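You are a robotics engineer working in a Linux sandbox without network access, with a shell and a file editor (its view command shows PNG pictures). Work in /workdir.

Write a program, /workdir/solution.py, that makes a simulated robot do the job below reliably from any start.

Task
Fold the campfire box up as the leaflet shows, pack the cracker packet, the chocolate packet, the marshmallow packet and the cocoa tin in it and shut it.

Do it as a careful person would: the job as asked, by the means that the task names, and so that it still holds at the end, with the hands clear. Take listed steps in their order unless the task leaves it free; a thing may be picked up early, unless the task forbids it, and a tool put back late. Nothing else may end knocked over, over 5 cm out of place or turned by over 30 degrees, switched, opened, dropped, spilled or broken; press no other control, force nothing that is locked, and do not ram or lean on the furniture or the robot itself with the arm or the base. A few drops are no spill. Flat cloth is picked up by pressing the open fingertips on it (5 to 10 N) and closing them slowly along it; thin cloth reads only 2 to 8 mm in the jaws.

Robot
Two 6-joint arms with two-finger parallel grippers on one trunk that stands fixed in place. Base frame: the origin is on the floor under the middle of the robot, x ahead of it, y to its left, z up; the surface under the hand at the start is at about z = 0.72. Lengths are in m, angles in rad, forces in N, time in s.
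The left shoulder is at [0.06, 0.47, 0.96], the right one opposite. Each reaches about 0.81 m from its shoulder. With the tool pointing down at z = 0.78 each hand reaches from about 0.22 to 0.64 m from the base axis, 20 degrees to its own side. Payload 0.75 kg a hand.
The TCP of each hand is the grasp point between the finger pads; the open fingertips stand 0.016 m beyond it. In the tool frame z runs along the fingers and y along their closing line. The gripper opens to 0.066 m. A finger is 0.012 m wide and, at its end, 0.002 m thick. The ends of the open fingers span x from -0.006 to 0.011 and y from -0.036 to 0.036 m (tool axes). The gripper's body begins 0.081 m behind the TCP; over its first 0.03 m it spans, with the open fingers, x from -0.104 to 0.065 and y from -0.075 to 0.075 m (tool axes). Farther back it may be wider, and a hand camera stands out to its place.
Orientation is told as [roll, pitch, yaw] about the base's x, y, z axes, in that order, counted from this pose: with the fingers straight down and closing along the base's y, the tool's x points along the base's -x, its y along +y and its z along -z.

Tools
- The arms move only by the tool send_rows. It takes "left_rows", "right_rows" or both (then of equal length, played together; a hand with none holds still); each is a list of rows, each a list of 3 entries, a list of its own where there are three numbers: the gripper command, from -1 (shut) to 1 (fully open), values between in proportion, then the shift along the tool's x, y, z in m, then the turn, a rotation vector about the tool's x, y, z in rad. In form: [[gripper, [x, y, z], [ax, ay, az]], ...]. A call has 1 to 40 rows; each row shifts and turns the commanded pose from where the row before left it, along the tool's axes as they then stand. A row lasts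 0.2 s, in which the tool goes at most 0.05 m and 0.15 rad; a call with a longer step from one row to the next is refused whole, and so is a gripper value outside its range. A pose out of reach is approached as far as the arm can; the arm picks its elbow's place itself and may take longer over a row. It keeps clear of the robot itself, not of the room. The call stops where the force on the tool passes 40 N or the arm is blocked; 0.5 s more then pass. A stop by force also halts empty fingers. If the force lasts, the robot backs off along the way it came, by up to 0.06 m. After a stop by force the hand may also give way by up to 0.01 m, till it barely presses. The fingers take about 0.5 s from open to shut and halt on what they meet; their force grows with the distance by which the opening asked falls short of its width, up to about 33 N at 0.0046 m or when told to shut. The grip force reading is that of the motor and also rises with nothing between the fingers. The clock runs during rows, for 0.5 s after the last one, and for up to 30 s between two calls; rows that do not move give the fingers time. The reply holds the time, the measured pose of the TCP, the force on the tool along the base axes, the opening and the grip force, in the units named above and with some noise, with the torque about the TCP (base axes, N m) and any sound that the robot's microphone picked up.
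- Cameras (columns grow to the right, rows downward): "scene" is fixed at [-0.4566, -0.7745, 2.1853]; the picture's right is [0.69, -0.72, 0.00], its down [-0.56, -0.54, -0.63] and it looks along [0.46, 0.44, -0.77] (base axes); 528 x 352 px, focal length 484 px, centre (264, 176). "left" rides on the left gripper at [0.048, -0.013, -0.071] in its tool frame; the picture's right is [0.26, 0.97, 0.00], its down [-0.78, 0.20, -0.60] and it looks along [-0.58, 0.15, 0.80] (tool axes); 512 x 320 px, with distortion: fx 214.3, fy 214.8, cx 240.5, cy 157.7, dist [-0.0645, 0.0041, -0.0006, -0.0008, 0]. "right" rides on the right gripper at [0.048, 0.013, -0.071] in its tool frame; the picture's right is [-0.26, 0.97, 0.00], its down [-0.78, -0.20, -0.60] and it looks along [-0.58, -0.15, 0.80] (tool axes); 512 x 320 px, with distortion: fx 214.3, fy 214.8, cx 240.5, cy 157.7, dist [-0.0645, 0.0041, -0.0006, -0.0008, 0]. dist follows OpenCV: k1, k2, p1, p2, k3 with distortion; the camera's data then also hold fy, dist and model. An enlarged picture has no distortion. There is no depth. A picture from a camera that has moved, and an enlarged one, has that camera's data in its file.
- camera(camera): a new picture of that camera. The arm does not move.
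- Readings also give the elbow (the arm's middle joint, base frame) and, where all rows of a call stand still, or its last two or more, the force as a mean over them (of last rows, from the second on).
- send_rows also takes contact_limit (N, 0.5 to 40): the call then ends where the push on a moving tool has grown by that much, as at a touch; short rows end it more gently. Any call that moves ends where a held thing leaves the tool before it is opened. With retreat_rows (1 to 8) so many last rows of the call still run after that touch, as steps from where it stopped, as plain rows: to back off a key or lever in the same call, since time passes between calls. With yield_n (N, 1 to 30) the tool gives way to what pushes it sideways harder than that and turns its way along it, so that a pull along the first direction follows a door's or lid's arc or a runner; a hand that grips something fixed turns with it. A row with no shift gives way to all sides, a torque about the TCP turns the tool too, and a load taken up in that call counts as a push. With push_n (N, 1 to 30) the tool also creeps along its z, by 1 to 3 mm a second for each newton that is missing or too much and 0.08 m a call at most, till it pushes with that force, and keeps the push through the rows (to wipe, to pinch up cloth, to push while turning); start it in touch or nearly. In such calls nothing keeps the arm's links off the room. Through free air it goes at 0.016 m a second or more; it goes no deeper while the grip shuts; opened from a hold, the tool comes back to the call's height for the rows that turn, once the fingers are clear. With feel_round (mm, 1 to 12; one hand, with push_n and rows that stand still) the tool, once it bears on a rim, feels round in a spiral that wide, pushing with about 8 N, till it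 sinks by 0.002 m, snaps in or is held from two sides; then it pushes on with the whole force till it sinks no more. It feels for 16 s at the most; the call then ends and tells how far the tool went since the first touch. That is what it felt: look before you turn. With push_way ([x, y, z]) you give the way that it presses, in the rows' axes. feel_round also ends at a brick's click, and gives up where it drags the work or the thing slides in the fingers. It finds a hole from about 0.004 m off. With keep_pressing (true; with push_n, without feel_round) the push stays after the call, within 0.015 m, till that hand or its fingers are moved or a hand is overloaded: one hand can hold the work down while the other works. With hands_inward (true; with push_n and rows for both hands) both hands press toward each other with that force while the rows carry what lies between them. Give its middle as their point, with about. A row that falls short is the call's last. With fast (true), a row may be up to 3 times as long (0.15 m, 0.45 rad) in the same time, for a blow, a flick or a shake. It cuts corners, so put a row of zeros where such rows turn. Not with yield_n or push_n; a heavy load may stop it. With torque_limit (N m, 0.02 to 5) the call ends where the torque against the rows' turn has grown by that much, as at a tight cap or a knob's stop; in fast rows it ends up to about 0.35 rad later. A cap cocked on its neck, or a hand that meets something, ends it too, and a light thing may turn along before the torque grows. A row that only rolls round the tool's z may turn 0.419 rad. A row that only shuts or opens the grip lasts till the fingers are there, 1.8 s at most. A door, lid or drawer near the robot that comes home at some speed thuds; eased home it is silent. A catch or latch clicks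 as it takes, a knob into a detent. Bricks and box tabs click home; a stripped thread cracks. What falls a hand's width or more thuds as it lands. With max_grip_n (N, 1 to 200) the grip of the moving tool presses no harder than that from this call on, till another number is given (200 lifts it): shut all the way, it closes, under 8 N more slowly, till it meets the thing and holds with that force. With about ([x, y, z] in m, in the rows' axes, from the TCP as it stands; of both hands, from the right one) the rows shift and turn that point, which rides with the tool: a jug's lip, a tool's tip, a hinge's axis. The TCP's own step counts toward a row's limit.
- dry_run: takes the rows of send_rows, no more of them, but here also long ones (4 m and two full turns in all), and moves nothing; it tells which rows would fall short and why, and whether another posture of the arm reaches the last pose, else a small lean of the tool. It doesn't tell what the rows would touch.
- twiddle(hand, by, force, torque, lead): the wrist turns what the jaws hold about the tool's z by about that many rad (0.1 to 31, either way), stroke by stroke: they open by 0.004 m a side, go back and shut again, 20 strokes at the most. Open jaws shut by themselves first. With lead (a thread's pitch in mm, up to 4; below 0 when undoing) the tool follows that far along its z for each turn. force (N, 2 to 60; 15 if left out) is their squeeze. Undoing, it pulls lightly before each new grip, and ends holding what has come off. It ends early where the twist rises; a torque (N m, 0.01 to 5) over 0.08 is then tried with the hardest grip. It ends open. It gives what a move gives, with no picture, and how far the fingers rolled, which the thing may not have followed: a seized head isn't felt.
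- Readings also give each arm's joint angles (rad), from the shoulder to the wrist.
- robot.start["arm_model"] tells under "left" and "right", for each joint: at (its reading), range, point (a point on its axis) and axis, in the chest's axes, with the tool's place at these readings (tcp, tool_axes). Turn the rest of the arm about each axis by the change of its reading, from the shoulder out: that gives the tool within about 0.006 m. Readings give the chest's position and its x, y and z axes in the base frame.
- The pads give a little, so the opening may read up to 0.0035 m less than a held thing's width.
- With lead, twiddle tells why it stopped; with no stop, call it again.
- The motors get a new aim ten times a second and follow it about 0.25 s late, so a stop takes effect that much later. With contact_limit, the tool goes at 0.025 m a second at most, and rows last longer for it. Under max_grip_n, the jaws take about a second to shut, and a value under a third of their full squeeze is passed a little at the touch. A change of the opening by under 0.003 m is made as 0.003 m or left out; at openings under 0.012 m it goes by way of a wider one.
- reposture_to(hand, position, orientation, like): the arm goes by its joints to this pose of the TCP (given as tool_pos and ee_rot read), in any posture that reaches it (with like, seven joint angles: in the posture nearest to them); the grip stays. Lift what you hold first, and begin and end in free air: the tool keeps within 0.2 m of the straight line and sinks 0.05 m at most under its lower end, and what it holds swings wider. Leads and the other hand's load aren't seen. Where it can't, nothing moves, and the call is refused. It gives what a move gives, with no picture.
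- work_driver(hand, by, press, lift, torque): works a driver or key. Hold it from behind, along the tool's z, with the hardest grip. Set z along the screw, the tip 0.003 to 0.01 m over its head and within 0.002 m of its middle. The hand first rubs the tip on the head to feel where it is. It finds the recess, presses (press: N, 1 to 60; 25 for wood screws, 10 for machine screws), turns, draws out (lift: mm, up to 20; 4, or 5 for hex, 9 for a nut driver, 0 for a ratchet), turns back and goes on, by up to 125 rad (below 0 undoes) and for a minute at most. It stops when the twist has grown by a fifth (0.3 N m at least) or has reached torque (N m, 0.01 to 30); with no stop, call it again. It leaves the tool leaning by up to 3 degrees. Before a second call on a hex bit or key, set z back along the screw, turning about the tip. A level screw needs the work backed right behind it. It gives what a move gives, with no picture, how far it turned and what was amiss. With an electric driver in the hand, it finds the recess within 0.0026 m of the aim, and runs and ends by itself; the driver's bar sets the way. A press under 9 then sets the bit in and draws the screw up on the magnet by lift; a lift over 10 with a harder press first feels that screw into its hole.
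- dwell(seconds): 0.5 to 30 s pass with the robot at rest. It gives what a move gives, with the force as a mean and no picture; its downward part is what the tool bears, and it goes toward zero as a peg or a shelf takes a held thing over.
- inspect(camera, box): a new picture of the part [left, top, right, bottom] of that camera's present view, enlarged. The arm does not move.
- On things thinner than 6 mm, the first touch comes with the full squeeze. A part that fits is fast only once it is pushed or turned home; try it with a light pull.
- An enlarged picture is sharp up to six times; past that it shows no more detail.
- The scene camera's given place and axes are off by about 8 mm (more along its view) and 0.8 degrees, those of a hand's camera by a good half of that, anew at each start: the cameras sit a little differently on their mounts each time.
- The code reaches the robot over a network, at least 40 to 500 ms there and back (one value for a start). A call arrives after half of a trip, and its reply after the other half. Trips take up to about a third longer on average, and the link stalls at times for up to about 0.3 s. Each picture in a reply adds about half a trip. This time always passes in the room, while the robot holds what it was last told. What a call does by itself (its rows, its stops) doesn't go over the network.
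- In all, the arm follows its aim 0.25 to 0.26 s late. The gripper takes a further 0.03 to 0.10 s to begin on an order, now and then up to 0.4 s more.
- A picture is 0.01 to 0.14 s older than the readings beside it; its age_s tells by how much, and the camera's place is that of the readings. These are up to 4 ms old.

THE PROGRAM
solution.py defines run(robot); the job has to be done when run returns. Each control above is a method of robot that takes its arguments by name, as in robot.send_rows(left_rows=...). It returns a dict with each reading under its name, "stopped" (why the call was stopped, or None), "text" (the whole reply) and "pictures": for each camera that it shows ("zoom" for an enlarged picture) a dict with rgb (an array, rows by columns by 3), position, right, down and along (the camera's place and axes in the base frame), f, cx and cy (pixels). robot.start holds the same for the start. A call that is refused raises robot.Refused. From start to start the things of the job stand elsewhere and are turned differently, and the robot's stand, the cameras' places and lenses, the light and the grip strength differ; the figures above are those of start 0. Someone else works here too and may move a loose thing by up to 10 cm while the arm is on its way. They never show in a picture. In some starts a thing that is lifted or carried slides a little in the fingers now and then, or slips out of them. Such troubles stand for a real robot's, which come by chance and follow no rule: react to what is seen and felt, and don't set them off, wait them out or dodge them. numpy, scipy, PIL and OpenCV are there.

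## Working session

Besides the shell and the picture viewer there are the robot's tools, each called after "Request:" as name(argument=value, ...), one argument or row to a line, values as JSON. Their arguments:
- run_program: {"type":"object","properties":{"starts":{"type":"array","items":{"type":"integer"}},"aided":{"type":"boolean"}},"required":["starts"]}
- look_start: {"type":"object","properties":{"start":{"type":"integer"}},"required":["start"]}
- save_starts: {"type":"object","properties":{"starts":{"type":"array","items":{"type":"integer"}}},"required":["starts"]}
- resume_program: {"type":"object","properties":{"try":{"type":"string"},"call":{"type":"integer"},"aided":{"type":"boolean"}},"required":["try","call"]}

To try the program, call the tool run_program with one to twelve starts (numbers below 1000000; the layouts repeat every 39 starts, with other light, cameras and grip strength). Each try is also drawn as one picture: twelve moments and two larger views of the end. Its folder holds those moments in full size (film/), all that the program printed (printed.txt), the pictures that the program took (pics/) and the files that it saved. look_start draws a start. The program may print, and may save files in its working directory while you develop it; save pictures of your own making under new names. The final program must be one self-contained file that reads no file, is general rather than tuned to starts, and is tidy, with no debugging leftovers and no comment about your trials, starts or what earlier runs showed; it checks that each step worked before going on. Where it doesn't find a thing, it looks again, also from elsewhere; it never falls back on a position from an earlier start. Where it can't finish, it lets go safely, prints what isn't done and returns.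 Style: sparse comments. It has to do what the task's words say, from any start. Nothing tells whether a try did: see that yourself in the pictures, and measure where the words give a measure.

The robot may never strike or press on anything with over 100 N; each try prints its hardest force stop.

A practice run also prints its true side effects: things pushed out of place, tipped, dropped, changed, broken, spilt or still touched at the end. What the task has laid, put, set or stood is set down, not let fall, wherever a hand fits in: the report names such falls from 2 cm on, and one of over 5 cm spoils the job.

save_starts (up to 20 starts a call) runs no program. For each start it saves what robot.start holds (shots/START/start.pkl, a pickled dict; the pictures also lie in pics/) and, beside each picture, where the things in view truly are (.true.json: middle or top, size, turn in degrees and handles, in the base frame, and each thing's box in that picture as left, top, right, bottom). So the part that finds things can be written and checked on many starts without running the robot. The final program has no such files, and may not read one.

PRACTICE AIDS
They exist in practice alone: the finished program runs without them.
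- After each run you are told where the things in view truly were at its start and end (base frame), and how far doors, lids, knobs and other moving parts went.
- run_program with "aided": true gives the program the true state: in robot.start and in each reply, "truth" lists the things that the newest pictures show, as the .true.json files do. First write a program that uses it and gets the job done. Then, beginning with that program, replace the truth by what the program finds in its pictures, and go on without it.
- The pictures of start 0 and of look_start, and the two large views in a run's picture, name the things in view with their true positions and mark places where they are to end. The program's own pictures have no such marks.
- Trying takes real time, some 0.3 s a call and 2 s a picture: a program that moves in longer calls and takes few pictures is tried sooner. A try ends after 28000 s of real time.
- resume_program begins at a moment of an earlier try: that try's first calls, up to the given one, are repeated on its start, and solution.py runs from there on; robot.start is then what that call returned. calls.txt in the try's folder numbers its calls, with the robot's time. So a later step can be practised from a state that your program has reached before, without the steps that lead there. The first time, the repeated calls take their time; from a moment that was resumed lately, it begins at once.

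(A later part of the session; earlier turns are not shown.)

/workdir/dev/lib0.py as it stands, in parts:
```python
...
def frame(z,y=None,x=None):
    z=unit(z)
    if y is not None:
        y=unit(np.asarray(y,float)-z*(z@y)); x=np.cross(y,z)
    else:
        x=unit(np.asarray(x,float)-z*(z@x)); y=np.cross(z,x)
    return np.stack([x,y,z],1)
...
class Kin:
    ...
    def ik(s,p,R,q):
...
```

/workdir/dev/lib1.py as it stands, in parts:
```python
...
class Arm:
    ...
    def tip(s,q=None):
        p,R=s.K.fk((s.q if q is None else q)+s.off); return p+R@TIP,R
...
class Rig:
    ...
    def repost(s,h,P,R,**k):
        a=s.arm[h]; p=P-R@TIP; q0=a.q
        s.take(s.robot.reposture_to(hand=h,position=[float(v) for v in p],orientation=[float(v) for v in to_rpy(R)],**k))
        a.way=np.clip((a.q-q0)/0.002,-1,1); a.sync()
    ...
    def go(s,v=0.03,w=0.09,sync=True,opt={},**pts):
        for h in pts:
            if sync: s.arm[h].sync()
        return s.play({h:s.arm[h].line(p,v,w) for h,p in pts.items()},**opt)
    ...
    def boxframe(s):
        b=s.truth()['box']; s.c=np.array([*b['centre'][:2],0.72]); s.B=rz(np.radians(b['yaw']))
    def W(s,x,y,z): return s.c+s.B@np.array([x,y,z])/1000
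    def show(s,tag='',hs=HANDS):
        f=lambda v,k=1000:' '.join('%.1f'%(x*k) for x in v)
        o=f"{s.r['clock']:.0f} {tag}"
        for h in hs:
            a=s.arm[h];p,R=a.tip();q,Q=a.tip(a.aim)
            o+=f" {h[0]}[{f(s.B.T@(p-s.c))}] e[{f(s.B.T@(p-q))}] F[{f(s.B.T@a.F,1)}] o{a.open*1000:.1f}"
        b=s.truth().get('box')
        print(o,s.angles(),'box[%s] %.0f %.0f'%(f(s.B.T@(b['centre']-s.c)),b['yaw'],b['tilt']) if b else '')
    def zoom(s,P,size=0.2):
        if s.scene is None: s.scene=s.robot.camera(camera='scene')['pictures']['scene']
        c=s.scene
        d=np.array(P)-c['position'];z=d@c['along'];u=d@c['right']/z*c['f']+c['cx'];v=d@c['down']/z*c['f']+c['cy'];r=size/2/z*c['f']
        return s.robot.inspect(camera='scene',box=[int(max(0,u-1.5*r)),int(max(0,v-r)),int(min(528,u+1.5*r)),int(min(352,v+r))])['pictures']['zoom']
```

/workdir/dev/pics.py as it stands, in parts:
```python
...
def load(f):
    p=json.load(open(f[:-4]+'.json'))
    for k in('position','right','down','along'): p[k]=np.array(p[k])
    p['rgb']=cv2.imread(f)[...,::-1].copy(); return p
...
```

Request:
run_program(
  starts=[13,52,91],
  aided=true,
)

```text
start 13: the program ran to its end; ended at 28 s after 23 calls; force stops 0; side effects: none; picture: runs/017_start13/film.png
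truly, at the start (base frame, m): campfire box middle [0.466, 0.004, 0.721], turned -3.0 degrees; cracker packet middle [0.642, -0.325, 0.734], turned 53.0 degrees; campfire box inside top [0.466, 0.006, 0.723], turned -3.0 degrees; chocolate packet middle [0.383, -0.306, 0.729], turned -78.0 degrees; marshmallow packet middle [0.656, 0.338, 0.734], turned -101.0 degrees; cocoa tin middle [0.354, 0.445, 0.734], turned -46.0 degrees; campfire box left front ear middle [0.344, -0.102, 0.721], turned to -0.0 degrees (shut 90.0, open 0.0); campfire box inner wall middle [0.457, -0.164, 0.721], turned to -0.0 degrees (shut 90.0, open 0.0); campfire box wall top middle [0.459, -0.136, 0.721], turned to -0.0 degrees (shut 90.0, open 0.0); campfire box front wall middle [0.46, -0.107, 0.721], turned to -0.0 degrees (shut 90.0, open 0.0); campfire box left back ear middle [0.356, 0.122, 0.721], turned to 0.0 degrees (shut 90.0, open 0.0); campfire box left side middle [0.35, 0.01, 0.721], turned to 0.0 degrees (shut 90.0, open 0.0); campfire box left lid wing middle [0.372, 0.231, 0.721], turned to 0.0 degrees (shut 90.0, open 0.0); campfire box right front ear middle [0.577, -0.114, 0.721], turned to -0.0 degrees (shut 90.0, open 0.0); campfire box back wall middle [0.472, 0.116, 0.721], turned to -0.0 degrees (shut 90.0, open 0.0); campfire box lid middle [0.478, 0.222, 0.721], turned to 0.0 degrees (shut 90.0, open 0.0)
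truly, at the end (base frame, m): campfire box middle [0.469, 0.007, 0.722], turned -3.0 degrees; cracker packet middle [0.642, -0.325, 0.734], turned 53.0 degrees; campfire box inside top [0.469, 0.008, 0.723], turned -3.0 degrees; chocolate packet middle [0.383, -0.306, 0.729], turned -78.0 degrees; marshmallow packet middle [0.656, 0.338, 0.734], turned -101.0 degrees; cocoa tin middle [0.354, 0.445, 0.734], turned -46.0 degrees; campfire box left side middle [0.353, 0.012, 0.722], turned to 0.0 degrees (shut 90.0, open 0.0); campfire box front wall middle [0.464, -0.105, 0.722], turned to 0.0 degrees (shut 90.0, open 0.0); campfire box right side middle [0.586, 0.001, 0.722], turned to 0.0 degrees (shut 90.0, open 0.0); campfire box left back ear middle [0.358, 0.123, 0.722], turned to 0.0 degrees (shut 90.0, open 0.0); campfire box right front ear middle [0.58, -0.111, 0.722], turned to 0.0 degrees (shut 90.0, open 0.0); campfire box wall top middle [0.463, -0.133, 0.722], turned to -0.0 degrees (shut 90.0, open 0.0); campfire box inner wall middle [0.461, -0.161, 0.722], turned to -0.0 degrees (shut 90.0, open 0.0); campfire box left front ear middle [0.348, -0.1, 0.722], turned to 0.0 degrees (shut 90.0, open 0.0); campfire box back wall middle [0.474, 0.118, 0.721], turned to -0.0 degrees (shut 90.0, open 0.0); campfire box right back ear middle [0.591, 0.112, 0.722], turned to 0.0 degrees (shut 90.0, open 0.0)
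truly, parts that move: campfire box left front ear turns from 90 (shut) to 0 (open) degrees: -0 at the start, -0 to -0 on the way, 0 at the end; campfire box inner wall turns from 90 (shut) to 0 (open) degrees: -0 at the start, -0 to -0 on the way, -0 at the end; campfire box wall top turns from 90 (shut) to 0 (open) degrees: -0 at the start, -0 to -0 on the way, -0 at the end; campfire box front wall turns from 90 (shut) to 0 (open) degrees: -0 at the start, -0 to -0 on the way, 0 at the end; campfire box left back ear turns from 90 (shut) to 0 (open) degrees: 0 at the start, 0 to 0 on the way, 0 at the end; campfire box left side turns from 90 (shut) to 0 (open) degrees: 0 at the start, 0 to 0 on the way, 0 at the end; campfire box left lid wing turns from 90 (shut) to 0 (open) degrees: 0 at the start, 0 to 0 on the way, 0 at the end; campfire box right front ear turns from 90 (shut) to 0 (open) degrees: -0 at the start, -0 to -0 on the way, 0 at the end

start 52: the program ran to its end; ended at 28 s after 23 calls; force stops 0; side effects: none; picture: runs/017_start52/film.png
truly, at the start (base frame, m): campfire box middle [0.466, 0.004, 0.721], turned -3.0 degrees; cracker packet middle [0.642, -0.325, 0.734], turned 53.0 degrees; campfire box inside top [0.466, 0.006, 0.723], turned -3.0 degrees; chocolate packet middle [0.383, -0.306, 0.729], turned -78.0 degrees; marshmallow packet middle [0.656, 0.338, 0.734], turned -101.0 degrees; cocoa tin middle [0.354, 0.445, 0.734], turned -46.0 degrees; campfire box left lid wing middle [0.372, 0.231, 0.721], turned to 0.0 degrees (shut 90.0, open 0.0); campfire box lid middle [0.478, 0.222, 0.721], turned to 0.0 degrees (shut 90.0, open 0.0); campfire box left back ear middle [0.356, 0.122, 0.721],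 turned to 0.0 degrees (shut 90.0, open 0.0); campfire box back wall middle [0.472, 0.116, 0.721], turned to -0.0 degrees (shut 90.0, open 0.0); campfire box lid flap middle [0.484, 0.324, 0.721], turned to 0.0 degrees (shut 90.0, open 0.0); campfire box left front ear middle [0.344, -0.102, 0.721], turned to -0.0 degrees (shut 90.0, open 0.0); campfire box right lid wing middle [0.585, 0.22, 0.721], turned to 0.0 degrees (shut 90.0, open 0.0); campfire box left side middle [0.35, 0.01, 0.721], turned to 0.0 degrees (shut 90.0, open 0.0); campfire box wall top middle [0.459, -0.136, 0.721], turned to -0.0 degrees (shut 90.0, open 0.0); campfire box right back ear middle [0.589, 0.109, 0.721], turned to 0.0 degrees (shut 90.0, open 0.0)
truly, at the end (base frame, m): campfire box middle [0.48, 0.006, 0.722], turned -4.0 degrees; cracker packet middle [0.642, -0.325, 0.734], turned 53.0 degrees; campfire box inside top [0.48, 0.008, 0.723], turned -4.0 degrees; chocolate packet middle [0.383, -0.306, 0.729], turned -78.0 degrees; marshmallow packet middle [0.656, 0.338, 0.734], turned -101.0 degrees; cocoa tin middle [0.354, 0.445, 0.734], turned -46.0 degrees; campfire box left side middle [0.364, 0.015, 0.722], turned to -0.0 degrees (shut 90.0, open 0.0); campfire box front wall middle [0.472, -0.105, 0.722], turned to 0.0 degrees (shut 90.0, open 0.0); campfire box left back ear middle [0.372, 0.126, 0.722], turned to 0.0 degrees (shut 90.0, open 0.0); campfire box right side middle [0.596, -0.003, 0.722], turned to 0.0 degrees (shut 90.0, open 0.0); campfire box wall top middle [0.47, -0.134, 0.722], turned to 0.0 degrees (shut 90.0, open 0.0); campfire box right front ear middle [0.588, -0.115, 0.722], turned to 0.0 degrees (shut 90.0, open 0.0); campfire box inner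 wall middle [0.468, -0.162, 0.722], turned to -0.0 degrees (shut 90.0, open 0.0); campfire box back wall middle [0.488, 0.118, 0.722], turned to -0.0 degrees (shut 90.0, open 0.0); campfire box left front ear middle [0.356, -0.097, 0.722], turned to 0.0 degrees (shut 90.0, open 0.0); campfire box right back ear middle [0.604, 0.108, 0.722], turned to 0.0 degrees (shut 90.0, open 0.0)
truly, parts that move: campfire box left lid wing turns from 90 (shut) to 0 (open) degrees: 0 at the start, 0 to 0 on the way, 0 at the end; campfire box lid turns from 90 (shut) to 0 (open) degrees: 0 at the start, 0 to 0 on the way, 0 at the end; campfire box left back ear turns from 90 (shut) to 0 (open) degrees: 0 at the start, 0 to 0 on the way, 0 at the end; campfire box back wall turns from 90 (shut) to 0 (open) degrees: -0 at the start, -0 to -0 on the way, -0 at the end; campfire box lid flap turns from 90 (shut) to 0 (open) degrees: 0 at the start, 0 to 0 on the way, 0 at the end; campfire box left front ear turns from 90 (shut) to 0 (open) degrees: -0 at the start, -0 to -0 on the way, 0 at the end; campfire box right lid wing turns from 90 (shut) to 0 (open) degrees: 0 at the start, 0 to 0 on the way, 0 at the end; campfire box left side turns from 90 (shut) to 0 (open) degrees: 0 at the start, 0 to 0 on the way, -0 at the end

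start 91: the program ran to its end; ended at 32 s after 23 calls; force stops 0; side effects: campfire is still touched; picture: runs/017_start91/film.png
truly, at the start (base frame, m): campfire box middle [0.466, 0.004, 0.721], turned -3.0 degrees; cracker packet middle [0.642, -0.325, 0.734], turned 53.0 degrees; campfire box inside top [0.466, 0.006, 0.723], turned -3.0 degrees; chocolate packet middle [0.383, -0.305, 0.729], turned -78.0 degrees; marshmallow packet middle [0.656, 0.338, 0.734], turned -101.0 degrees; cocoa tin middle [0.354, 0.445, 0.734], turned -46.0 degrees; campfire box left back ear middle [0.356, 0.122, 0.721], turned to 0.0 degrees (shut 90.0, open 0.0); campfire box left front ear middle [0.344, -0.102, 0.721], turned to -0.0 degrees (shut 90.0, open 0.0); campfire box left lid wing middle [0.372, 0.231, 0.721], turned to 0.0 degrees (shut 90.0, open 0.0); campfire box left side middle [0.35, 0.011, 0.721], turned to 0.0 degrees (shut 90.0, open 0.0); campfire box front wall middle [0.46, -0.107, 0.721], turned to -0.0 degrees (shut 90.0, open 0.0); campfire box back wall middle [0.472, 0.116, 0.721], turned to -0.0 degrees (shut 90.0, open 0.0); campfire box wall top middle [0.459, -0.136, 0.721], turned to -0.0 degrees (shut 90.0, open 0.0); campfire box inner wall middle [0.457, -0.164, 0.721], turned to -0.0 degrees (shut 90.0, open 0.0); campfire box lid middle [0.478, 0.222, 0.721], turned to 0.0 degrees (shut 90.0, open 0.0); campfire box lid flap middle [0.484, 0.324, 0.721], turned to 0.0 degrees (shut 90.0, open 0.0)
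truly, at the end (base frame, m): campfire box middle [0.473, 0.007, 0.722], turned -4.0 degrees; cracker packet middle [0.642, -0.325, 0.734], turned 53.0 degrees; campfire box inside top [0.473, 0.008, 0.723], turned -4.0 degrees; chocolate packet middle [0.383, -0.305, 0.729], turned -78.0 degrees; marshmallow packet middle [0.656, 0.338, 0.734], turned -101.0 degrees; cocoa tin middle [0.354, 0.445, 0.734], turned -46.0 degrees; campfire box left side middle [0.356, 0.014, 0.722], turned to 0.0 degrees (shut 90.0, open 0.0); campfire box front wall middle [0.466, -0.105, 0.722], turned to 0.0 degrees (shut 90.0, open 0.0); campfire box right side middle [0.589, -0.001, 0.722], turned to 0.0 degrees (shut 90.0, open 0.0); campfire box left back ear middle [0.364, 0.125, 0.722], turned to 0.0 degrees (shut 90.0, open 0.0); campfire box right front ear middle [0.582, -0.113, 0.722], turned to 0.0 degrees (shut 90.0, open 0.0); campfire box wall top middle [0.464, -0.133, 0.722], turned to -0.0 degrees (shut 90.0, open 0.0); campfire box inner wall middle [0.462, -0.161, 0.722], turned to -0.0 degrees (shut 90.0, open 0.0); campfire box left front ear middle [0.35, -0.098, 0.722], turned to 0.0 degrees (shut 90.0, open 0.0); campfire box back wall middle [0.48, 0.118, 0.721], turned to -0.0 degrees (shut 90.0, open 0.0); campfire box right back ear middle [0.596, 0.111, 0.722], turned to 0.0 degrees (shut 90.0, open 0.0)
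truly, parts that move: campfire box left back ear turns from 90 (shut) to 0 (open) degrees: 0 at the start, 0 to 0 on the way, 0 at the end; campfire box left front ear turns from 90 (shut) to 0 (open) degrees: -0 at the start, -0 to -0 on the way, 0 at the end; campfire box left lid wing turns from 90 (shut) to 0 (open) degrees: 0 at the start, 0 to 0 on the way, 0 at the end; campfire box left side turns from 90 (shut) to 0 (open) degrees: 0 at the start, 0 to 0 on the way, 0 at the end; campfire box front wall turns from 90 (shut) to 0 (open) degrees: -0 at the start, -0 to -0 on the way, 0 at the end; campfire box back wall turns from 90 (shut) to 0 (open) degrees: -0 at the start, -0 to -0 on the way, -0 at the end; campfire box wall top turns from 90 (shut) to 0 (open) degrees: -0 at the start, -0 to -0 on the way, -0 at the end; campfire box inner wall turns from 90 (shut) to 0 (open) degrees: -0 at the start, -0 to -0 on the way, -0 at the end
```

```bash
cd /workdir; for s in 13 52 91; do echo == $s; cut -c1-190 runs/017_start$s/out.txt | grep -v NOTE; done
```

```text
== 13
[ 1.17236555  0.67034233  1.67251204 -0.50192101  0.70357728  3.05698156]
10 hold r[54.8 -47.2 7.6] e[4.8 2.8 10.6] F[-9.0 -8.6 11.0] o0.0  box[2.9 2.2 2.0] -3 0
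z0 8.711014347192014 o [0. 0. 0.]
16 low l[-157.7 39.7 8.7] e[2.3 -0.3 -0.1] F[-2.9 5.4 2.4] o0.0  box[-0.1 1.0 2.0] -3 0
17 slide l[-144.4 41.1 7.9] e[0.6 1.1 -0.3] F[-3.7 6.1 3.1] o0.0 r[52.4 -49.0 8.0] e[5.3 3.2 11.0] F[-3.0 -2.7 0.1] o0.0  box[-0.1 1.0 2.0] -3 0
18 slide l[-137.1 41.0 7.1] e[0.9 1.0 -1.1] F[-2.7 5.9 2.9] o0.0 r[52.4 -48.9 8.0] e[5.3 3.3 11.0] F[-1.8 -1.4 0.5] o0.0  box[-0.1 1.0 2.0] -3 0
19 slide l[-130.8 40.5 7.7] e[1.2 0.5 -0.5] F[-3.6 6.3 1.8] o0.0 r[52.4 -48.9 8.0] e[5.3 3.3 11.0] F[-1.9 -1.9 1.2] o0.0  box[-0.1 1.0 2.0] -3 0
20 slide l[-124.5 39.8 8.2] e[1.5 -0.2 -0.0] F[-4.5 5.9 2.8] o0.0 r[52.4 -48.9 8.0] e[5.3 3.3 11.0] F[-2.4 -1.9 0.6] o0.0  box[-0.1 1.0 2.0] -3 0
22 up2 l[-123.8 40.2 10.2] e[1.8 0.2 -0.5] F[1.2 -2.5 -5.0] o0.0  box[-0.1 1.0 2.0] -3 0
23 up4 l[-123.4 39.6 12.0] e[1.8 -0.4 -0.7] F[1.5 -2.7 -6.6] o0.0  box[-0.1 1.0 2.0] -3 0
24 up7 l[-123.1 39.2 15.2] e[1.5 -0.8 -0.5] F[1.4 -3.1 -6.3] o0.0  box[-0.1 1.0 2.0] -3 0
25 up10 l[-122.7 38.8 18.5] e[1.3 -1.2 -0.2] F[1.4 -4.0 -5.9] o0.0  box[-0.1 1.0 2.0] -3 0
26 up15 l[-121.3 39.3 23.4] e[1.7 -0.7 -0.3] F[1.7 -3.2 -5.6] o0.0  box[-0.1 1.0 2.0] -3 0
28 up20 l[-121.6 39.6 28.4] e[0.4 -0.4 -0.3] F[1.0 -2.2 -6.0] o0.0  box[-0.1 1.0 2.0] -3 0
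== 52
[ 1.10637386  0.68738428  1.58568935 -0.45020568  0.74398875  2.94032949]
10 hold r[53.3 -48.0 7.5] e[3.3 2.0 10.5] F[-9.8 -9.0 10.7] o0.0  box[3.8 3.2 1.0] -3 0
z0 -1.4141856356705285 o [3.19495491e-02 4.13170739e-19 1.16286849e-02]
16 low l[-128.9 39.6 10.9] e[-0.9 -0.4 0.6] F[-3.7 4.5 2.6] o66.1  box[-0.1 1.0 1.0] -3 0
17 slide l[-113.6 39.1 10.1] e[-0.6 -0.9 0.4] F[-2.3 2.9 3.1] o66.1 r[50.4 -50.3 8.0] e[4.2 2.9 11.0] F[3.8 4.3 0.4] o0.0  box[-0.1 1.0 1.0] -3 0
18 slide l[-106.2 39.3 10.4] e[-0.1 -0.7 0.7] F[-4.6 6.2 2.2] o66.1 r[50.4 -50.3 8.0] e[4.2 2.9 11.0] F[3.2 3.5 0.4] o0.0  box[-0.1 1.0 1.0] -3 0
20 slide l[-103.6 37.0 9.9] e[-3.5 -3.0 0.2] F[-4.3 6.2 2.1] o66.1 r[50.7 -50.7 8.0] e[4.5 2.5 11.0] F[-0.4 -0.9 0.5] o0.0  box[2.0 0.1 1.0] -2 0
21 slide l[-96.8 36.7 10.0] e[-2.7 -3.3 0.3] F[-4.9 6.7 2.9] o66.1 r[50.7 -51.8 7.8] e[4.5 1.4 10.8] F[-3.4 -3.3 -0.1] o0.0  box[8.1 -1.6 1.0] -3 0
22 up2 l[-94.7 38.9 11.4] e[-1.1 -1.1 -0.8] F[-0.2 -2.0 -6.7] o66.1  box[10.0 -0.5 2.0] -4 0
23 up4 l[-92.6 38.9 13.7] e[0.7 -1.1 -0.5] F[1.3 -1.3 -5.5] o66.1  box[10.0 -0.5 2.0] -4 0
24 up7 l[-92.3 38.2 16.6] e[0.3 -1.8 -0.6] F[1.9 -0.7 -5.0] o66.1  box[10.0 -0.5 2.0] -4 0
25 up10 l[-92.4 38.2 19.5] e[-0.4 -1.8 -0.7] F[1.6 -0.7 -5.1] o66.1  box[10.0 -0.5 2.0] -4 0
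26 up15 l[-92.5 38.0 24.7] e[-1.5 -2.0 -0.5] F[1.0 -1.6 -4.6] o66.1  box[10.0 -0.5 2.0] -4 0
28 up20 l[-90.3 37.8 30.8] e[-0.3 -2.2 0.6] F[1.3 -2.6 -5.2] o66.1  box[10.0 -0.5 2.0] -4 0
== 91
[ 1.28732832  0.69354863  1.75382443 -1.18082877  0.80630342 -2.56618447]
11 hold r[54.2 -45.3 7.5] e[4.2 4.7 10.5] F[-8.7 -7.7 11.6] o0.0  box[1.9 2.1 1.0] -3 0
z0 1.919595676879382 o [2.40416306e-02 1.03151729e-19 2.40416306e-02]
18 low l[-136.0 39.1 26.1] e[-0.0 -0.9 0.1] F[-2.6 6.4 5.5] o65.9  box[1.0 0.1 1.0] -3 0
20 slide l[-130.6 32.5 25.9] e[-9.6 -7.5 0.4] F[-9.1 9.0 11.7] o65.9 r[52.8 -47.0 7.9] e[4.7 5.1 10.9] F[0.9 0.9 0.9] o0.0  box[1.0 0.1 2.0] -3 0
21 slide l[-124.7 31.0 25.7] e[-10.7 -9.0 0.2] F[-5.4 4.3 4.2] o65.9 r[52.7 -46.9 7.9] e[4.6 5.2 10.9] F[0.1 0.4 0.2] o0.0  box[1.0 0.1 1.0] -3 0
22 slide l[-117.3 31.5 25.7] e[-9.4 -8.5 0.2] F[-7.3 6.3 8.6] o65.9 r[52.7 -46.8 7.9] e[4.6 5.3 10.9] F[0.6 0.2 -0.4] o0.0  box[1.0 0.1 1.0] -3 0
23 slide l[-102.3 38.4 26.1] e[-0.3 -1.6 0.6] F[-2.8 5.5 4.1] o65.9 r[52.8 -46.8 8.0] e[4.7 5.3 11.0] F[-0.3 -0.2 -0.1] o0.0  box[4.9 1.3 1.0] -4 0
25 up2 l[-102.4 38.3 26.6] e[-0.8 -1.7 -1.4] F[0.0 -2.2 -5.5] o65.9  box[4.9 1.3 2.0] -4 0
26 up4 l[-100.3 37.9 29.6] e[0.8 -2.1 -0.4] F[2.1 -4.5 -6.5] o65.9  box[4.9 1.3 2.0] -4 0
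27 up7 l[-98.8 37.9 33.6] e[1.8 -2.1 0.7] F[3.0 -7.5 -5.6] o65.9  box[4.9 1.3 2.0] -4 0
28 up10 l[-99.1 39.7 35.2] e[0.9 -0.3 -0.8] F[-0.8 -1.8 -3.4] o65.9  box[4.9 1.3 2.0] -4 0
30 up15 l[-98.9 39.2 38.4] e[0.1 -0.8 -2.6] F[2.1 -4.7 -5.5] o65.9  box[4.9 1.3 2.0] -4 0
31 up20 l[-97.6 39.4 43.2] e[0.4 -0.6 -2.8] F[3.5 -6.8 -6.1] o65.9  box[4.9 1.3 2.0] -4 0
```

```bash
cd /workdir
cat > solution.py <<'E'
import sys,os; sys.path.insert(0,'/workdir/dev')
from lib1 import *
def run(robot):
    sys.stdout=open('out.txt','w',buffering=1)
    var=int(os.getcwd().split('start')[-1])//39
    g=Rig(robot); g.boxframe(); W=g.W; B=g.B; L=g.arm['left']; Z=[0,0,0]
    Rh=B@frame([0.1,0.35,-1],x=[0,-1,0])
    t=np.radians([20,45][var]); grip=[-1,1][var]
    Rs=B@frame([np.sin(t),0,-np.cos(t)],x=[0,-1,0])
    o=np.zeros(3)
    if grip>0:
        y=Rs[:,1]*np.sign(Rs[2,1]); o=0.034*y
    V=lambda x,y,z:W(x,y,z)+o
    g.go(left=[(None,None,grip)]*3,right=[(None,None,-1)]*3)
    g.repost('left',V(-160,40,120),Rs);g.repost('right',W(50,-50,100),Rh)
    g.go(right=[(W(50,-50,25),Rh)],left=[(V(-160,40,25),Rs)],v=0.02); print(L.q)
    g.go(right=[(W(50,-50,-4),Rh)],v=0.005); g.show('hold',['right'])
    g.boxframe()
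    g.go(left=[(V(-155,40,-6),Rs)],v=0.005)
    z0=(L.tip()[0][2]-o[2]-0.72)*1000; print('z0',z0,'o',B.T@o)
    g.go(left=[(V(-155,40,z0+12),Rs)],v=0.005,sync=False)
    g.go(left=[(V(-155,40,z0+5),Rs)],v=0.005)
    g.go(left=[(V(-148,40,z0+.5),Rs)],v=0.003);g.show('low',['left'])
    for x in (-140,-132,-126):
        g.go(left=[(V(x,40,z0),Rs)],v=0.004,sync=False); g.show('slide')
    g.zoom(W(-130,10,10),0.12); robot.camera(camera='left')
    for z in (1.5,3,5,7,10,15,20):
        g.go(left=[(V(-126+z*.2,40,z0+z),Rs)],v=0.002,sync=False); g.show(f'up{z}',['left'])
    g.zoom(W(-100,0,20),0.25)
E
```

```text
(no output)
```

Request:
run_program(
  starts=[13,52],
  aided=true,
)

```text
start 13: the program ran to its end; ended at 28 s after 22 calls; force stops 0; side effects: campfire is still touched; picture: runs/018_start13/film.png
truly, at the start (base frame, m): campfire box middle [0.466, 0.004, 0.721], turned -3.0 degrees; cracker packet middle [0.642, -0.325, 0.734], turned 53.0 degrees; campfire box inside top [0.466, 0.006, 0.723], turned -3.0 degrees; chocolate packet middle [0.383, -0.306, 0.729], turned -78.0 degrees; marshmallow packet middle [0.656, 0.338, 0.734], turned -101.0 degrees; cocoa tin middle [0.354, 0.445, 0.734], turned -46.0 degrees; campfire box left front ear middle [0.344, -0.102, 0.721], turned to -0.0 degrees (shut 90.0, open 0.0); campfire box inner wall middle [0.457, -0.164, 0.721], turned to -0.0 degrees (shut 90.0, open 0.0); campfire box wall top middle [0.459, -0.136, 0.721], turned to -0.0 degrees (shut 90.0, open 0.0); campfire box front wall middle [0.46, -0.107, 0.721], turned to -0.0 degrees (shut 90.0, open 0.0); campfire box left back ear middle [0.356, 0.122, 0.721], turned to 0.0 degrees (shut 90.0, open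 0.0); campfire box left side middle [0.35, 0.01, 0.721], turned to 0.0 degrees (shut 90.0, open 0.0); campfire box left lid wing middle [0.372, 0.231, 0.721], turned to 0.0 degrees (shut 90.0, open 0.0); campfire box right front ear middle [0.577, -0.114, 0.721], turned to -0.0 degrees (shut 90.0, open 0.0); campfire box back wall middle [0.472, 0.116, 0.721], turned to -0.0 degrees (shut 90.0, open 0.0); campfire box lid middle [0.478, 0.222, 0.721], turned to 0.0 degrees (shut 90.0, open 0.0)
truly, at the end (base frame, m): campfire box middle [0.473, 0.009, 0.721], turned -4.0 degrees; cracker packet middle [0.642, -0.325, 0.734], turned 53.0 degrees; campfire box inside top [0.474, 0.01, 0.723], turned -4.0 degrees; chocolate packet middle [0.383, -0.306, 0.729], turned -78.0 degrees; marshmallow packet middle [0.656, 0.338, 0.734], turned -101.0 degrees; cocoa tin middle [0.354, 0.445, 0.734], turned -46.0 degrees; campfire box left side middle [0.357, 0.017, 0.721], turned to -0.0 degrees (shut 90.0, open 0.0); campfire box front wall middle [0.466, -0.103, 0.722], turned to 0.0 degrees (shut 90.0, open 0.0); campfire box right side middle [0.59, 0.001, 0.722], turned to 0.0 degrees (shut 90.0, open 0.0); campfire box left back ear middle [0.365, 0.128, 0.722], turned to 0.0 degrees (shut 90.0, open 0.0); campfire box right front ear middle [0.582, -0.112, 0.722], turned to 0.0 degrees (shut 90.0, open 0.0); campfire box wall top middle [0.464, -0.131, 0.722], turned to -0.0 degrees (shut 90.0, open 0.0); campfire box inner wall middle [0.462, -0.159, 0.722], turned to -0.0 degrees (shut 90.0, open 0.0); campfire box left front ear middle [0.349, -0.095, 0.722], turned to 0.0 degrees (shut 90.0, open 0.0); campfire box back wall middle [0.481, 0.12, 0.721], turned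 to 0.0 degrees (shut 90.0, open 0.0); campfire box right back ear middle [0.597, 0.112, 0.722], turned to 0.0 degrees (shut 90.0, open 0.0)
truly, parts that move: campfire box left front ear turns from 90 (shut) to 0 (open) degrees: -0 at the start, -0 to -0 on the way, 0 at the end; campfire box inner wall turns from 90 (shut) to 0 (open) degrees: -0 at the start, -0 to -0 on the way, -0 at the end; campfire box wall top turns from 90 (shut) to 0 (open) degrees: -0 at the start, -0 to -0 on the way, -0 at the end; campfire box front wall turns from 90 (shut) to 0 (open) degrees: -0 at the start, -0 to -0 on the way, 0 at the end; campfire box left back ear turns from 90 (shut) to 0 (open) degrees: 0 at the start, 0 to 0 on the way, 0 at the end; campfire box left side turns from 90 (shut) to 0 (open) degrees: 0 at the start, 0 to 0.1 on the way, -0 at the end; campfire box left lid wing turns from 90 (shut) to 0 (open) degrees: 0 at the start, 0 to 0 on the way, 0 at the end; campfire box right front ear turns from 90 (shut) to 0 (open) degrees: -0 at the start, -0 to -0 on the way, 0 at the end

start 52: the program ran to its end; ended at 28 s after 22 calls; force stops 0; side effects: campfire is still touched; picture: runs/018_start52/film.png
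truly, at the start (base frame, m): campfire box middle [0.466, 0.004, 0.721], turned -3.0 degrees; cracker packet middle [0.642, -0.325, 0.734], turned 53.0 degrees; campfire box inside top [0.466, 0.006, 0.723], turned -3.0 degrees; chocolate packet middle [0.383, -0.306, 0.729], turned -78.0 degrees; marshmallow packet middle [0.656, 0.338, 0.734], turned -101.0 degrees; cocoa tin middle [0.354, 0.445, 0.734], turned -46.0 degrees; campfire box left lid wing middle [0.372, 0.231, 0.721], turned to 0.0 degrees (shut 90.0, open 0.0); campfire box lid middle [0.478, 0.222, 0.721], turned to 0.0 degrees (shut 90.0, open 0.0); campfire box left back ear middle [0.356, 0.122, 0.721], turned to 0.0 degrees (shut 90.0, open 0.0); campfire box back wall middle [0.472, 0.116, 0.721], turned to -0.0 degrees (shut 90.0, open 0.0); campfire box lid flap middle [0.484, 0.324, 0.721], turned to 0.0 degrees (shut 90.0, open 0.0); campfire box left front ear middle [0.344, -0.102, 0.721], turned to -0.0 degrees (shut 90.0, open 0.0); campfire box right lid wing middle [0.585, 0.22, 0.721], turned to 0.0 degrees (shut 90.0, open 0.0); campfire box left side middle [0.35, 0.01, 0.721], turned to 0.0 degrees (shut 90.0, open 0.0); campfire box wall top middle [0.459, -0.136, 0.721], turned to -0.0 degrees (shut 90.0, open 0.0); campfire box right back ear middle [0.589, 0.109, 0.721], turned to 0.0 degrees (shut 90.0, open 0.0)
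truly, at the end (base frame, m): campfire box middle [0.474, 0.009, 0.721], turned -5.0 degrees; cracker packet middle [0.642, -0.325, 0.734], turned 53.0 degrees; campfire box inside top [0.474, 0.011, 0.723], turned -5.0 degrees; chocolate packet middle [0.383, -0.306, 0.729], turned -78.0 degrees; marshmallow packet middle [0.656, 0.338, 0.734], turned -101.0 degrees; cocoa tin middle [0.354, 0.445, 0.734], turned -46.0 degrees; campfire box left side middle [0.357, 0.019, 0.721], turned to -0.0 degrees (shut 90.0, open 0.0); campfire box front wall middle [0.464, -0.102, 0.722], turned to 0.0 degrees (shut 90.0, open 0.0); campfire box left back ear middle [0.367, 0.13, 0.722], turned to 0.0 degrees (shut 90.0, open 0.0); campfire box right side middle [0.59, -0.001, 0.722], turned to 0.0 degrees (shut 90.0, open 0.0); campfire box right front ear middle [0.58, -0.113, 0.722], turned to 0.0 degrees (shut 90.0, open 0.0); campfire box wall top middle [0.462, -0.13, 0.722], turned to -0.0 degrees (shut 90.0, open 0.0); campfire box inner wall middle [0.459, -0.158, 0.722], turned to -0.0 degrees (shut 90.0, open 0.0); campfire box back wall middle [0.483, 0.121, 0.721], turned to 0.0 degrees (shut 90.0, open 0.0); campfire box left front ear middle [0.348, -0.093, 0.722], turned to 0.0 degrees (shut 90.0, open 0.0); campfire box right back ear middle [0.599, 0.11, 0.722], turned to 0.0 degrees (shut 90.0, open 0.0)
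truly, parts that move: campfire box left lid wing turns from 90 (shut) to 0 (open) degrees: 0 at the start, 0 to 0 on the way, 0 at the end; campfire box lid turns from 90 (shut) to 0 (open) degrees: 0 at the start, 0 to 0 on the way, 0 at the end; campfire box left back ear turns from 90 (shut) to 0 (open) degrees: 0 at the start, 0 to 0 on the way, 0 at the end; campfire box back wall turns from 90 (shut) to 0 (open) degrees: -0 at the start, -0 to -0 on the way, 0 at the end; campfire box lid flap turns from 90 (shut) to 0 (open) degrees: 0 at the start, 0 to 0 on the way, 0 at the end; campfire box left front ear turns from 90 (shut) to 0 (open) degrees: -0 at the start, -0 to -0 on the way, 0 at the end; campfire box right lid wing turns from 90 (shut) to 0 (open) degrees: 0 at the start, 0 to 0 on the way, 0 at the end; campfire box left side turns from 90 (shut) to 0 (open) degrees: 0 at the start, 0 to 0 on the way, -0 at the end
```

```bash
cd /workdir; for s in 13 52; do echo == $s; cut -c1-190 runs/018_start$s/out.txt | grep -v NOTE; done
```

```text
== 13
[ 1.17236555  0.67034233  1.67251204 -0.50192101  0.70357728  3.05698156]
10 hold r[55.3 -46.7 7.5] e[5.3 3.3 11.5] F[-10.0 -9.7 13.7] o0.0  box[2.8 3.2 1.0] -3 0
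z0 -1.6624685066796152 o [0. 0. 0.]
16 low l[-147.8 39.5 -1.4] e[0.2 -0.5 -0.3] F[-3.1 5.5 2.4] o0.0  box[1.0 0.1 1.0] -3 0
17 slide l[-141.0 39.4 -1.6] e[-1.0 -0.6 0.0] F[-4.6 6.8 4.6] o0.0 r[53.3 -48.8 7.3] e[6.1 4.3 11.3] F[-6.2 -7.1 10.0] o0.0  box[0.9 1.1 1.0] -3 0
18 slide l[-136.5 36.4 -1.8] e[-4.5 -3.6 -0.2] F[-6.2 8.3 4.6] o0.0 r[53.3 -48.7 7.3] e[6.2 4.4 11.3] F[-5.6 -6.4 9.2] o0.0  box[0.9 1.1 1.0] -3 0
19 slide l[-134.8 35.3 -1.7] e[-8.8 -4.7 -0.1] F[-8.0 8.1 6.0] o0.0 r[53.8 -48.6 7.4] e[6.7 4.5 11.4] F[-5.2 -6.1 8.9] o0.0  box[0.9 1.1 1.0] -3 0
21 up1.5 l[-133.1 36.2 -1.4] e[-7.4 -3.8 -1.2] F[-3.8 -0.2 -2.6] o0.0  box[2.9 1.2 1.0] -3 0
22 up3 l[-131.8 35.8 -0.2] e[-6.4 -4.2 -1.6] F[0.6 -5.6 0.3] o0.0  box[3.9 2.2 1.0] -4 0
23 up5 l[-124.4 39.0 3.0] e[0.6 -1.0 -0.4] F[1.0 -3.3 -5.1] o0.0  box[3.9 2.2 1.0] -4 0
24 up7 l[-124.4 38.5 5.1] e[0.2 -1.5 -0.3] F[0.6 -2.4 -6.0] o0.0  box[3.9 2.2 1.0] -4 0
25 up10 l[-124.0 38.3 8.5] e[0.0 -1.7 0.1] F[1.1 -2.3 -5.6] o0.0  box[3.9 2.2 1.0] -4 0
26 up15 l[-123.7 38.8 12.4] e[-0.7 -1.2 -1.0] F[0.3 -1.0 -5.7] o0.0  box[3.9 2.2 1.0] -4 0
28 up20 l[-121.8 38.6 17.8] e[0.2 -1.4 -0.6] F[2.8 -3.0 -5.0] o0.0  box[3.9 2.2 1.0] -4 0
== 52
[ 1.28439381  0.68880049  1.75159351  1.96849755 -0.80347932  0.5669028 ]
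11 hold r[53.0 -46.0 7.6] e[3.0 4.0 11.6] F[-10.3 -9.5 14.5] o0.0  box[2.9 2.2 1.0] -3 0
z0 -3.4145213126175467 o [2.40416306e-02 1.03151729e-19 2.40416306e-02]
16 low l[-126.8 43.2 20.4] e[-2.8 3.1 -0.7] F[-5.5 6.3 8.1] o65.7  box[-0.1 1.0 1.0] -3 0
18 slide l[-123.7 37.9 20.8] e[-7.8 -2.1 0.2] F[-7.8 7.6 9.3] o65.7 r[51.0 -47.6 7.3] e[3.9 4.5 11.3] F[-8.0 -7.2 11.2] o0.0  box[-0.1 1.0 1.0] -3 0
19 slide l[-119.4 35.5 20.7] e[-11.4 -4.5 0.1] F[-9.3 7.7 10.7] o65.7 r[51.0 -47.6 7.3] e[3.9 4.5 11.3] F[-6.9 -6.0 11.5] o0.0  box[0.9 1.1 1.0] -3 0
20 slide l[-113.6 33.7 20.8] e[-11.6 -6.3 0.2] F[-7.6 6.2 8.1] o66.1 r[51.2 -47.5 7.3] e[4.1 4.6 11.3] F[-6.5 -5.5 11.3] o0.0  box[0.9 1.1 1.0] -3 0
21 up1.5 l[-109.4 35.6 20.9] e[-7.7 -4.4 -1.2] F[-2.0 -1.9 -3.6] o66.1  box[3.8 3.2 2.0] -5 0
22 up3 l[-108.8 36.6 20.8] e[-7.4 -3.4 -2.8] F[-1.1 -3.7 -5.4] o66.1  box[3.8 3.2 1.0] -5 0
23 up5 l[-107.1 36.7 23.3] e[-6.2 -3.3 -2.3] F[0.3 -4.2 -6.2] o66.1  box[4.8 3.3 1.0] -5 0
24 up7 l[-101.2 40.9 26.0] e[-0.7 0.9 -1.6] F[3.1 -6.7 -7.0] o66.1  box[4.8 3.3 1.0] -5 0
25 up10 l[-101.3 40.6 28.8] e[-1.4 0.6 -1.8] F[2.9 -6.1 -8.0] o66.1  box[4.8 3.3 1.0] -5 0
26 up15 l[-100.9 41.0 33.2] e[-1.9 1.0 -2.4] F[3.1 -6.1 -6.7] o66.1  box[4.8 3.3 1.0] -5 0
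28 up20 l[-100.2 42.3 37.6] e[-2.2 2.3 -3.0] F[3.0 -5.6 -6.0] o66.1  box[4.8 3.3 1.0] -5 0
```

```bash
cd /workdir; python - <<'E'
import json
t=json.load(open('shots/13/pics/000_scene.true.json'))
for x in (t if isinstance(t,list) else t['things']):
    print({k:v for k,v in x.items() if k not in('box',)})
E
cat > solution.py <<'E'
import sys,os; sys.path.insert(0,'/workdir/dev')
from lib1 import *
def attempt(g,h,p,n,tilt,grip,pre,press,fast,wide=False):
    W=g.W; B=g.B; A=g.arm[h]; n=np.array([*n,0.]); t=np.radians(tilt)
    z=n*np.sin(t)+[0,0,-np.cos(t)]; side=np.cross(n,[0,0,1.])
    Rs=[B@frame(z,x=s*(side if not wide else n)) for s in (1,-1)]
    R=min(Rs,key=lambda R:abs(A.K.ik(W(*p,50),R,A.q)[0][5]))
    o=0.034*R[:,1]*np.sign(R[2,1])*(grip>0)
    V=lambda d,z:W(p[0]+n[0]*d,p[1]+n[1]*d,z)+o
    print('ATTEMPT',h,p,tilt,grip,pre,press,fast)
    g.go(**{h:[(None,None,grip)]*3}); g.repost(h,V(-20,70),R)
    g.go(**{h:[(V(-18,25),R)]},v=0.02); g.go(**{h:[(V(-18,-6),R)]},v=0.005)
    z0=(A.tip()[0][2]-o[2]-0.72)*1000; print('z0',z0,A.q.round(2))
    g.go(**{h:[(V(-18,z0+12),R)]},v=0.005,sync=False)
    g.go(**{h:[(V(-18,z0+5),R)]},v=0.005)
    g.go(**{h:[(V(-8,z0+.5),R)]},v=0.003);g.show('low',[h])
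    g.go(**{h:[(V(4,z0),R),(V(4,z0-press),R),(V(pre,z0-press),R)]},v=0.003,sync=False); g.show('pre',[h])
    g.zoom(W(*p,10),0.12)
    for z in ([15] if fast else [1,3,6,15]):
        g.go(**{h:[(V(pre,z0+z),R)]},v=0.03 if fast else 0.002,sync=False); g.show(f'up{z}',[h])
    g.go(**{h:[(V(-30,z0+20),R),(V(-30,70),R)]},v=0.01); g.show('off',[h]); g.boxframe()
def run(robot):
    sys.stdout=open('out.txt','w',buffering=1)
    g=Rig(robot); g.boxframe(); W=g.W; B=g.B
    Rh=B@frame([0.2,-0.35,-1],x=[0,1,0])
    g.go(left=[(None,None,-1)]*3,right=[(None,None,-1)]*3)
    g.repost('left',W(-20,40,100),Rh)
    g.go(left=[(W(-20,40,25),Rh)],v=0.02)
    g.go(left=[(W(-20,40,-8),Rh)],v=0.005); g.show('hold',['left']); g.boxframe()
    for a in [(20,-1,16,0,0),(20,-1,16,0,1),(45,1,16,0,0),(45,1,16,0,1),(45,1,40,5,0),(58,1,40,5,0),(10,1,16,0,0)]:
        attempt(g,'right',(0,-191),(0,1),*a)
E
```

```text
{'name': 'campfire box', 'centre': [0.466, 0.004, 0.721], 'size': [0.183, 0.173, 0.003], 'yaw': -3.0, 'tilt': 0, 'foot_top_z': [0.72, 0.723]}
{'name': 'cracker packet', 'centre': [0.642, -0.325, 0.734], 'size': [0.105, 0.054, 0.028], 'yaw': 53.0, 'tilt': 0, 'foot_top_z': [0.72, 0.748]}
{'name': 'campfire box inside', 'top': [0.466, 0.006, 0.723], 'size': [0.156, 0.136], 'yaw': -3.0}
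{'name': 'chocolate packet', 'centre': [0.383, -0.306, 0.729], 'size': [0.09, 0.04, 0.018], 'yaw': -78.0, 'tilt': 0, 'foot_top_z': [0.72, 0.738]}
{'name': 'marshmallow packet', 'centre': [0.656, 0.338, 0.734], 'size': [0.058, 0.052, 0.028], 'yaw': -101.0, 'tilt': 0, 'foot_top_z': [0.72, 0.748]}
{'name': 'cocoa tin', 'centre': [0.354, 0.445, 0.734], 'size': [0.045, 0.045, 0.028], 'yaw': -46.0, 'tilt': 0, 'foot_top_z': [0.72, 0.748]}
{'name': 'campfire box left front ear', 'centre': [0.344, -0.102, 0.721], 'handles': [[0.353, -0.125, 0.721]], 'moves': 'turns', 'axis': [-1.0, 0.05, 0.0], 'pivot': [0.345, -0.073, 0.721], 'now': -0.0, 'shut_open': [90.0, 0.0]}
{'name': 'campfire box inner wall', 'centre': [0.457, -0.164, 0.721], 'handles': [[0.456, -0.18, 0.721]], 'moves': 'turns', 'axis': [-1.0, 0.05, 0.0], 'pivot': [0.459, -0.139, 0.721], 'now': -0.0, 'shut_open': [90.0, 0.0]}
{'name': 'campfire box wall top', 'centre': [0.459, -0.136, 0.721], 'moves': 'turns', 'axis': [-1.0, 0.05, 0.0], 'pivot': [0.459, -0.132, 0.721], 'now': -0.0, 'shut_open': [90.0, 0.0]}
{'name': 'campfire box front wall', 'centre': [0.46, -0.107, 0.721], 'moves': 'turns', 'axis': [-1.0, 0.05, 0.0], 'pivot': [0.462, -0.082, 0.721], 'now': -0.0, 'shut_open': [90.0, 0.0]}
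{'name': 'campfire box left back ear', 'centre': [0.356, 0.122, 0.721], 'handles': [[0.367, 0.142, 0.721]], 'moves': 'turns', 'axis': [1.0, -0.05, 0.0], 'pivot': [0.354, 0.094, 0.721], 'now': 0.0, 'shut_open': [90.0, 0.0]}
{'name': 'campfire box left side', 'centre': [0.35, 0.01, 0.721], 'moves': 'turns', 'axis': [0.05, 1.0, 0.0], 'pivot': [0.375, 0.009, 0.721], 'now': 0.0, 'shut_open': [90.0, 0.0]}
{'name': 'campfire box left lid wing', 'centre': [0.372, 0.231, 0.721], 'handles': [[0.358, 0.243, 0.721]], 'moves': 'turns', 'axis': [0.05, 1.0, 0.0], 'pivot': [0.391, 0.227, 0.721], 'now': 0.0, 'shut_open': [90.0, 0.0]}
{'name': 'campfire box right front ear', 'centre': [0.577, -0.114, 0.721], 'handles': [[0.571, -0.137, 0.721]], 'moves': 'turns', 'axis': [-1.0, 0.05, 0.0], 'pivot': [0.579, -0.085, 0.721], 'now': -0.0, 'shut_open': [90.0, 0.0]}
{'name': 'campfire box back wall', 'centre': [0.472, 0.116, 0.721], 'moves': 'turns', 'axis': [1.0, -0.05, 0.0], 'pivot': [0.471, 0.091, 0.721], 'now': -0.0, 'shut_open': [90.0, 0.0]}
{'name': 'campfire box lid', 'centre': [0.478, 0.222, 0.721], 'moves': 'turns', 'axis': [1.0, -0.05, 0.0], 'pivot': [0.474, 0.141, 0.721], 'now': 0.0, 'shut_open': [90.0, 0.0]}
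```

Request:
run_program(
  starts=[13],
  aided=true,
)

```text
start 13: the program ran to its end; ended at 147 s after 96 calls; force stops 0; side effects: campfire is still touched; picture: runs/019_start13/film.png
truly, at the start (base frame, m): campfire box middle [0.466, 0.004, 0.721], turned -3.0 degrees; cracker packet middle [0.642, -0.325, 0.734], turned 53.0 degrees; campfire box inside top [0.466, 0.006, 0.723], turned -3.0 degrees; chocolate packet middle [0.383, -0.306, 0.729], turned -78.0 degrees; marshmallow packet middle [0.656, 0.338, 0.734], turned -101.0 degrees; cocoa tin middle [0.354, 0.445, 0.734], turned -46.0 degrees; campfire box left front ear middle [0.344, -0.102, 0.721], turned to -0.0 degrees (shut 90.0, open 0.0); campfire box inner wall middle [0.457, -0.164, 0.721], turned to -0.0 degrees (shut 90.0, open 0.0); campfire box wall top middle [0.459, -0.136, 0.721], turned to -0.0 degrees (shut 90.0, open 0.0); campfire box front wall middle [0.46, -0.107, 0.721], turned to -0.0 degrees (shut 90.0, open 0.0); campfire box left back ear middle [0.356, 0.122, 0.721], turned to 0.0 degrees (shut 90.0, open 0.0); campfire box left side middle [0.35, 0.01, 0.721], turned to 0.0 degrees (shut 90.0, open 0.0); campfire box left lid wing middle [0.372, 0.231, 0.721], turned to 0.0 degrees (shut 90.0, open 0.0); campfire box right front ear middle [0.577, -0.114, 0.721], turned to -0.0 degrees (shut 90.0, open 0.0); campfire box back wall middle [0.472, 0.116, 0.721], turned to -0.0 degrees (shut 90.0, open 0.0); campfire box lid middle [0.478, 0.222, 0.721], turned to 0.0 degrees (shut 90.0, open 0.0)
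truly, at the end (base frame, m): campfire box middle [0.489, 0.025, 0.721], turned 8.0 degrees; cracker packet middle [0.642, -0.325, 0.734], turned 53.0 degrees; campfire box inside top [0.489, 0.027, 0.723], turned 8.0 degrees; chocolate packet middle [0.383, -0.306, 0.729], turned -78.0 degrees; marshmallow packet middle [0.656, 0.338, 0.734], turned -101.0 degrees; cocoa tin middle [0.354, 0.445, 0.734], turned -46.0 degrees; campfire box back wall middle [0.475, 0.136, 0.721], turned to 0.0 degrees (shut 90.0, open 0.0); campfire box inner wall middle [0.511, -0.141, 0.722], turned to 1.0 degrees (shut 90.0, open 0.0); campfire box left side middle [0.374, 0.01, 0.722], turned to 0.0 degrees (shut 90.0, open 0.0); campfire box wall top middle [0.508, -0.114, 0.722], turned to 0.9 degrees (shut 90.0, open 0.0); campfire box front wall middle [0.504, -0.085, 0.721], turned to -0.0 degrees (shut 90.0, open 0.0); campfire box left back ear middle [0.359, 0.12, 0.722], turned to 0.0 degrees (shut 90.0, open 0.0); campfire box right side middle [0.605, 0.041, 0.722], turned to 0.0 degrees (shut 90.0, open 0.0); campfire box left front ear middle [0.389, -0.101, 0.722], turned to 0.0 degrees (shut 90.0, open 0.0); campfire box right back ear middle [0.59, 0.151, 0.722], turned to 0.0 degrees (shut 90.0, open 0.0); campfire box right front ear middle [0.62, -0.071, 0.722], turned to 0.6 degrees (shut 90.0, open 0.0)
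truly, parts that move: campfire box left front ear turns from 90 (shut) to 0 (open) degrees: -0 at the start, -0 to -0 on the way, 0 at the end; campfire box inner wall turns from 90 (shut) to 0 (open) degrees: -0 at the start, -0 to 4.1 on the way, 1 at the end; campfire box wall top turns from 90 (shut) to 0 (open) degrees: -0 at the start, -0 to 4.8 on the way, 0.9 at the end; campfire box front wall turns from 90 (shut) to 0 (open) degrees: -0 at the start, -0 to 9.6 on the way, -0 at the end; campfire box left back ear turns from 90 (shut) to 0 (open) degrees: 0 at the start, 0 to 0 on the way, 0 at the end; campfire box left side turns from 90 (shut) to 0 (open) degrees: 0 at the start, 0 to 0 on the way, 0 at the end; campfire box left lid wing turns from 90 (shut) to 0 (open) degrees: 0 at the start, 0 to 0 on the way, 0 at the end; campfire box right front ear turns from 90 (shut) to 0 (open) degrees: -0 at the start, -0 to 0.6 on the way, 0.6 at the end
```

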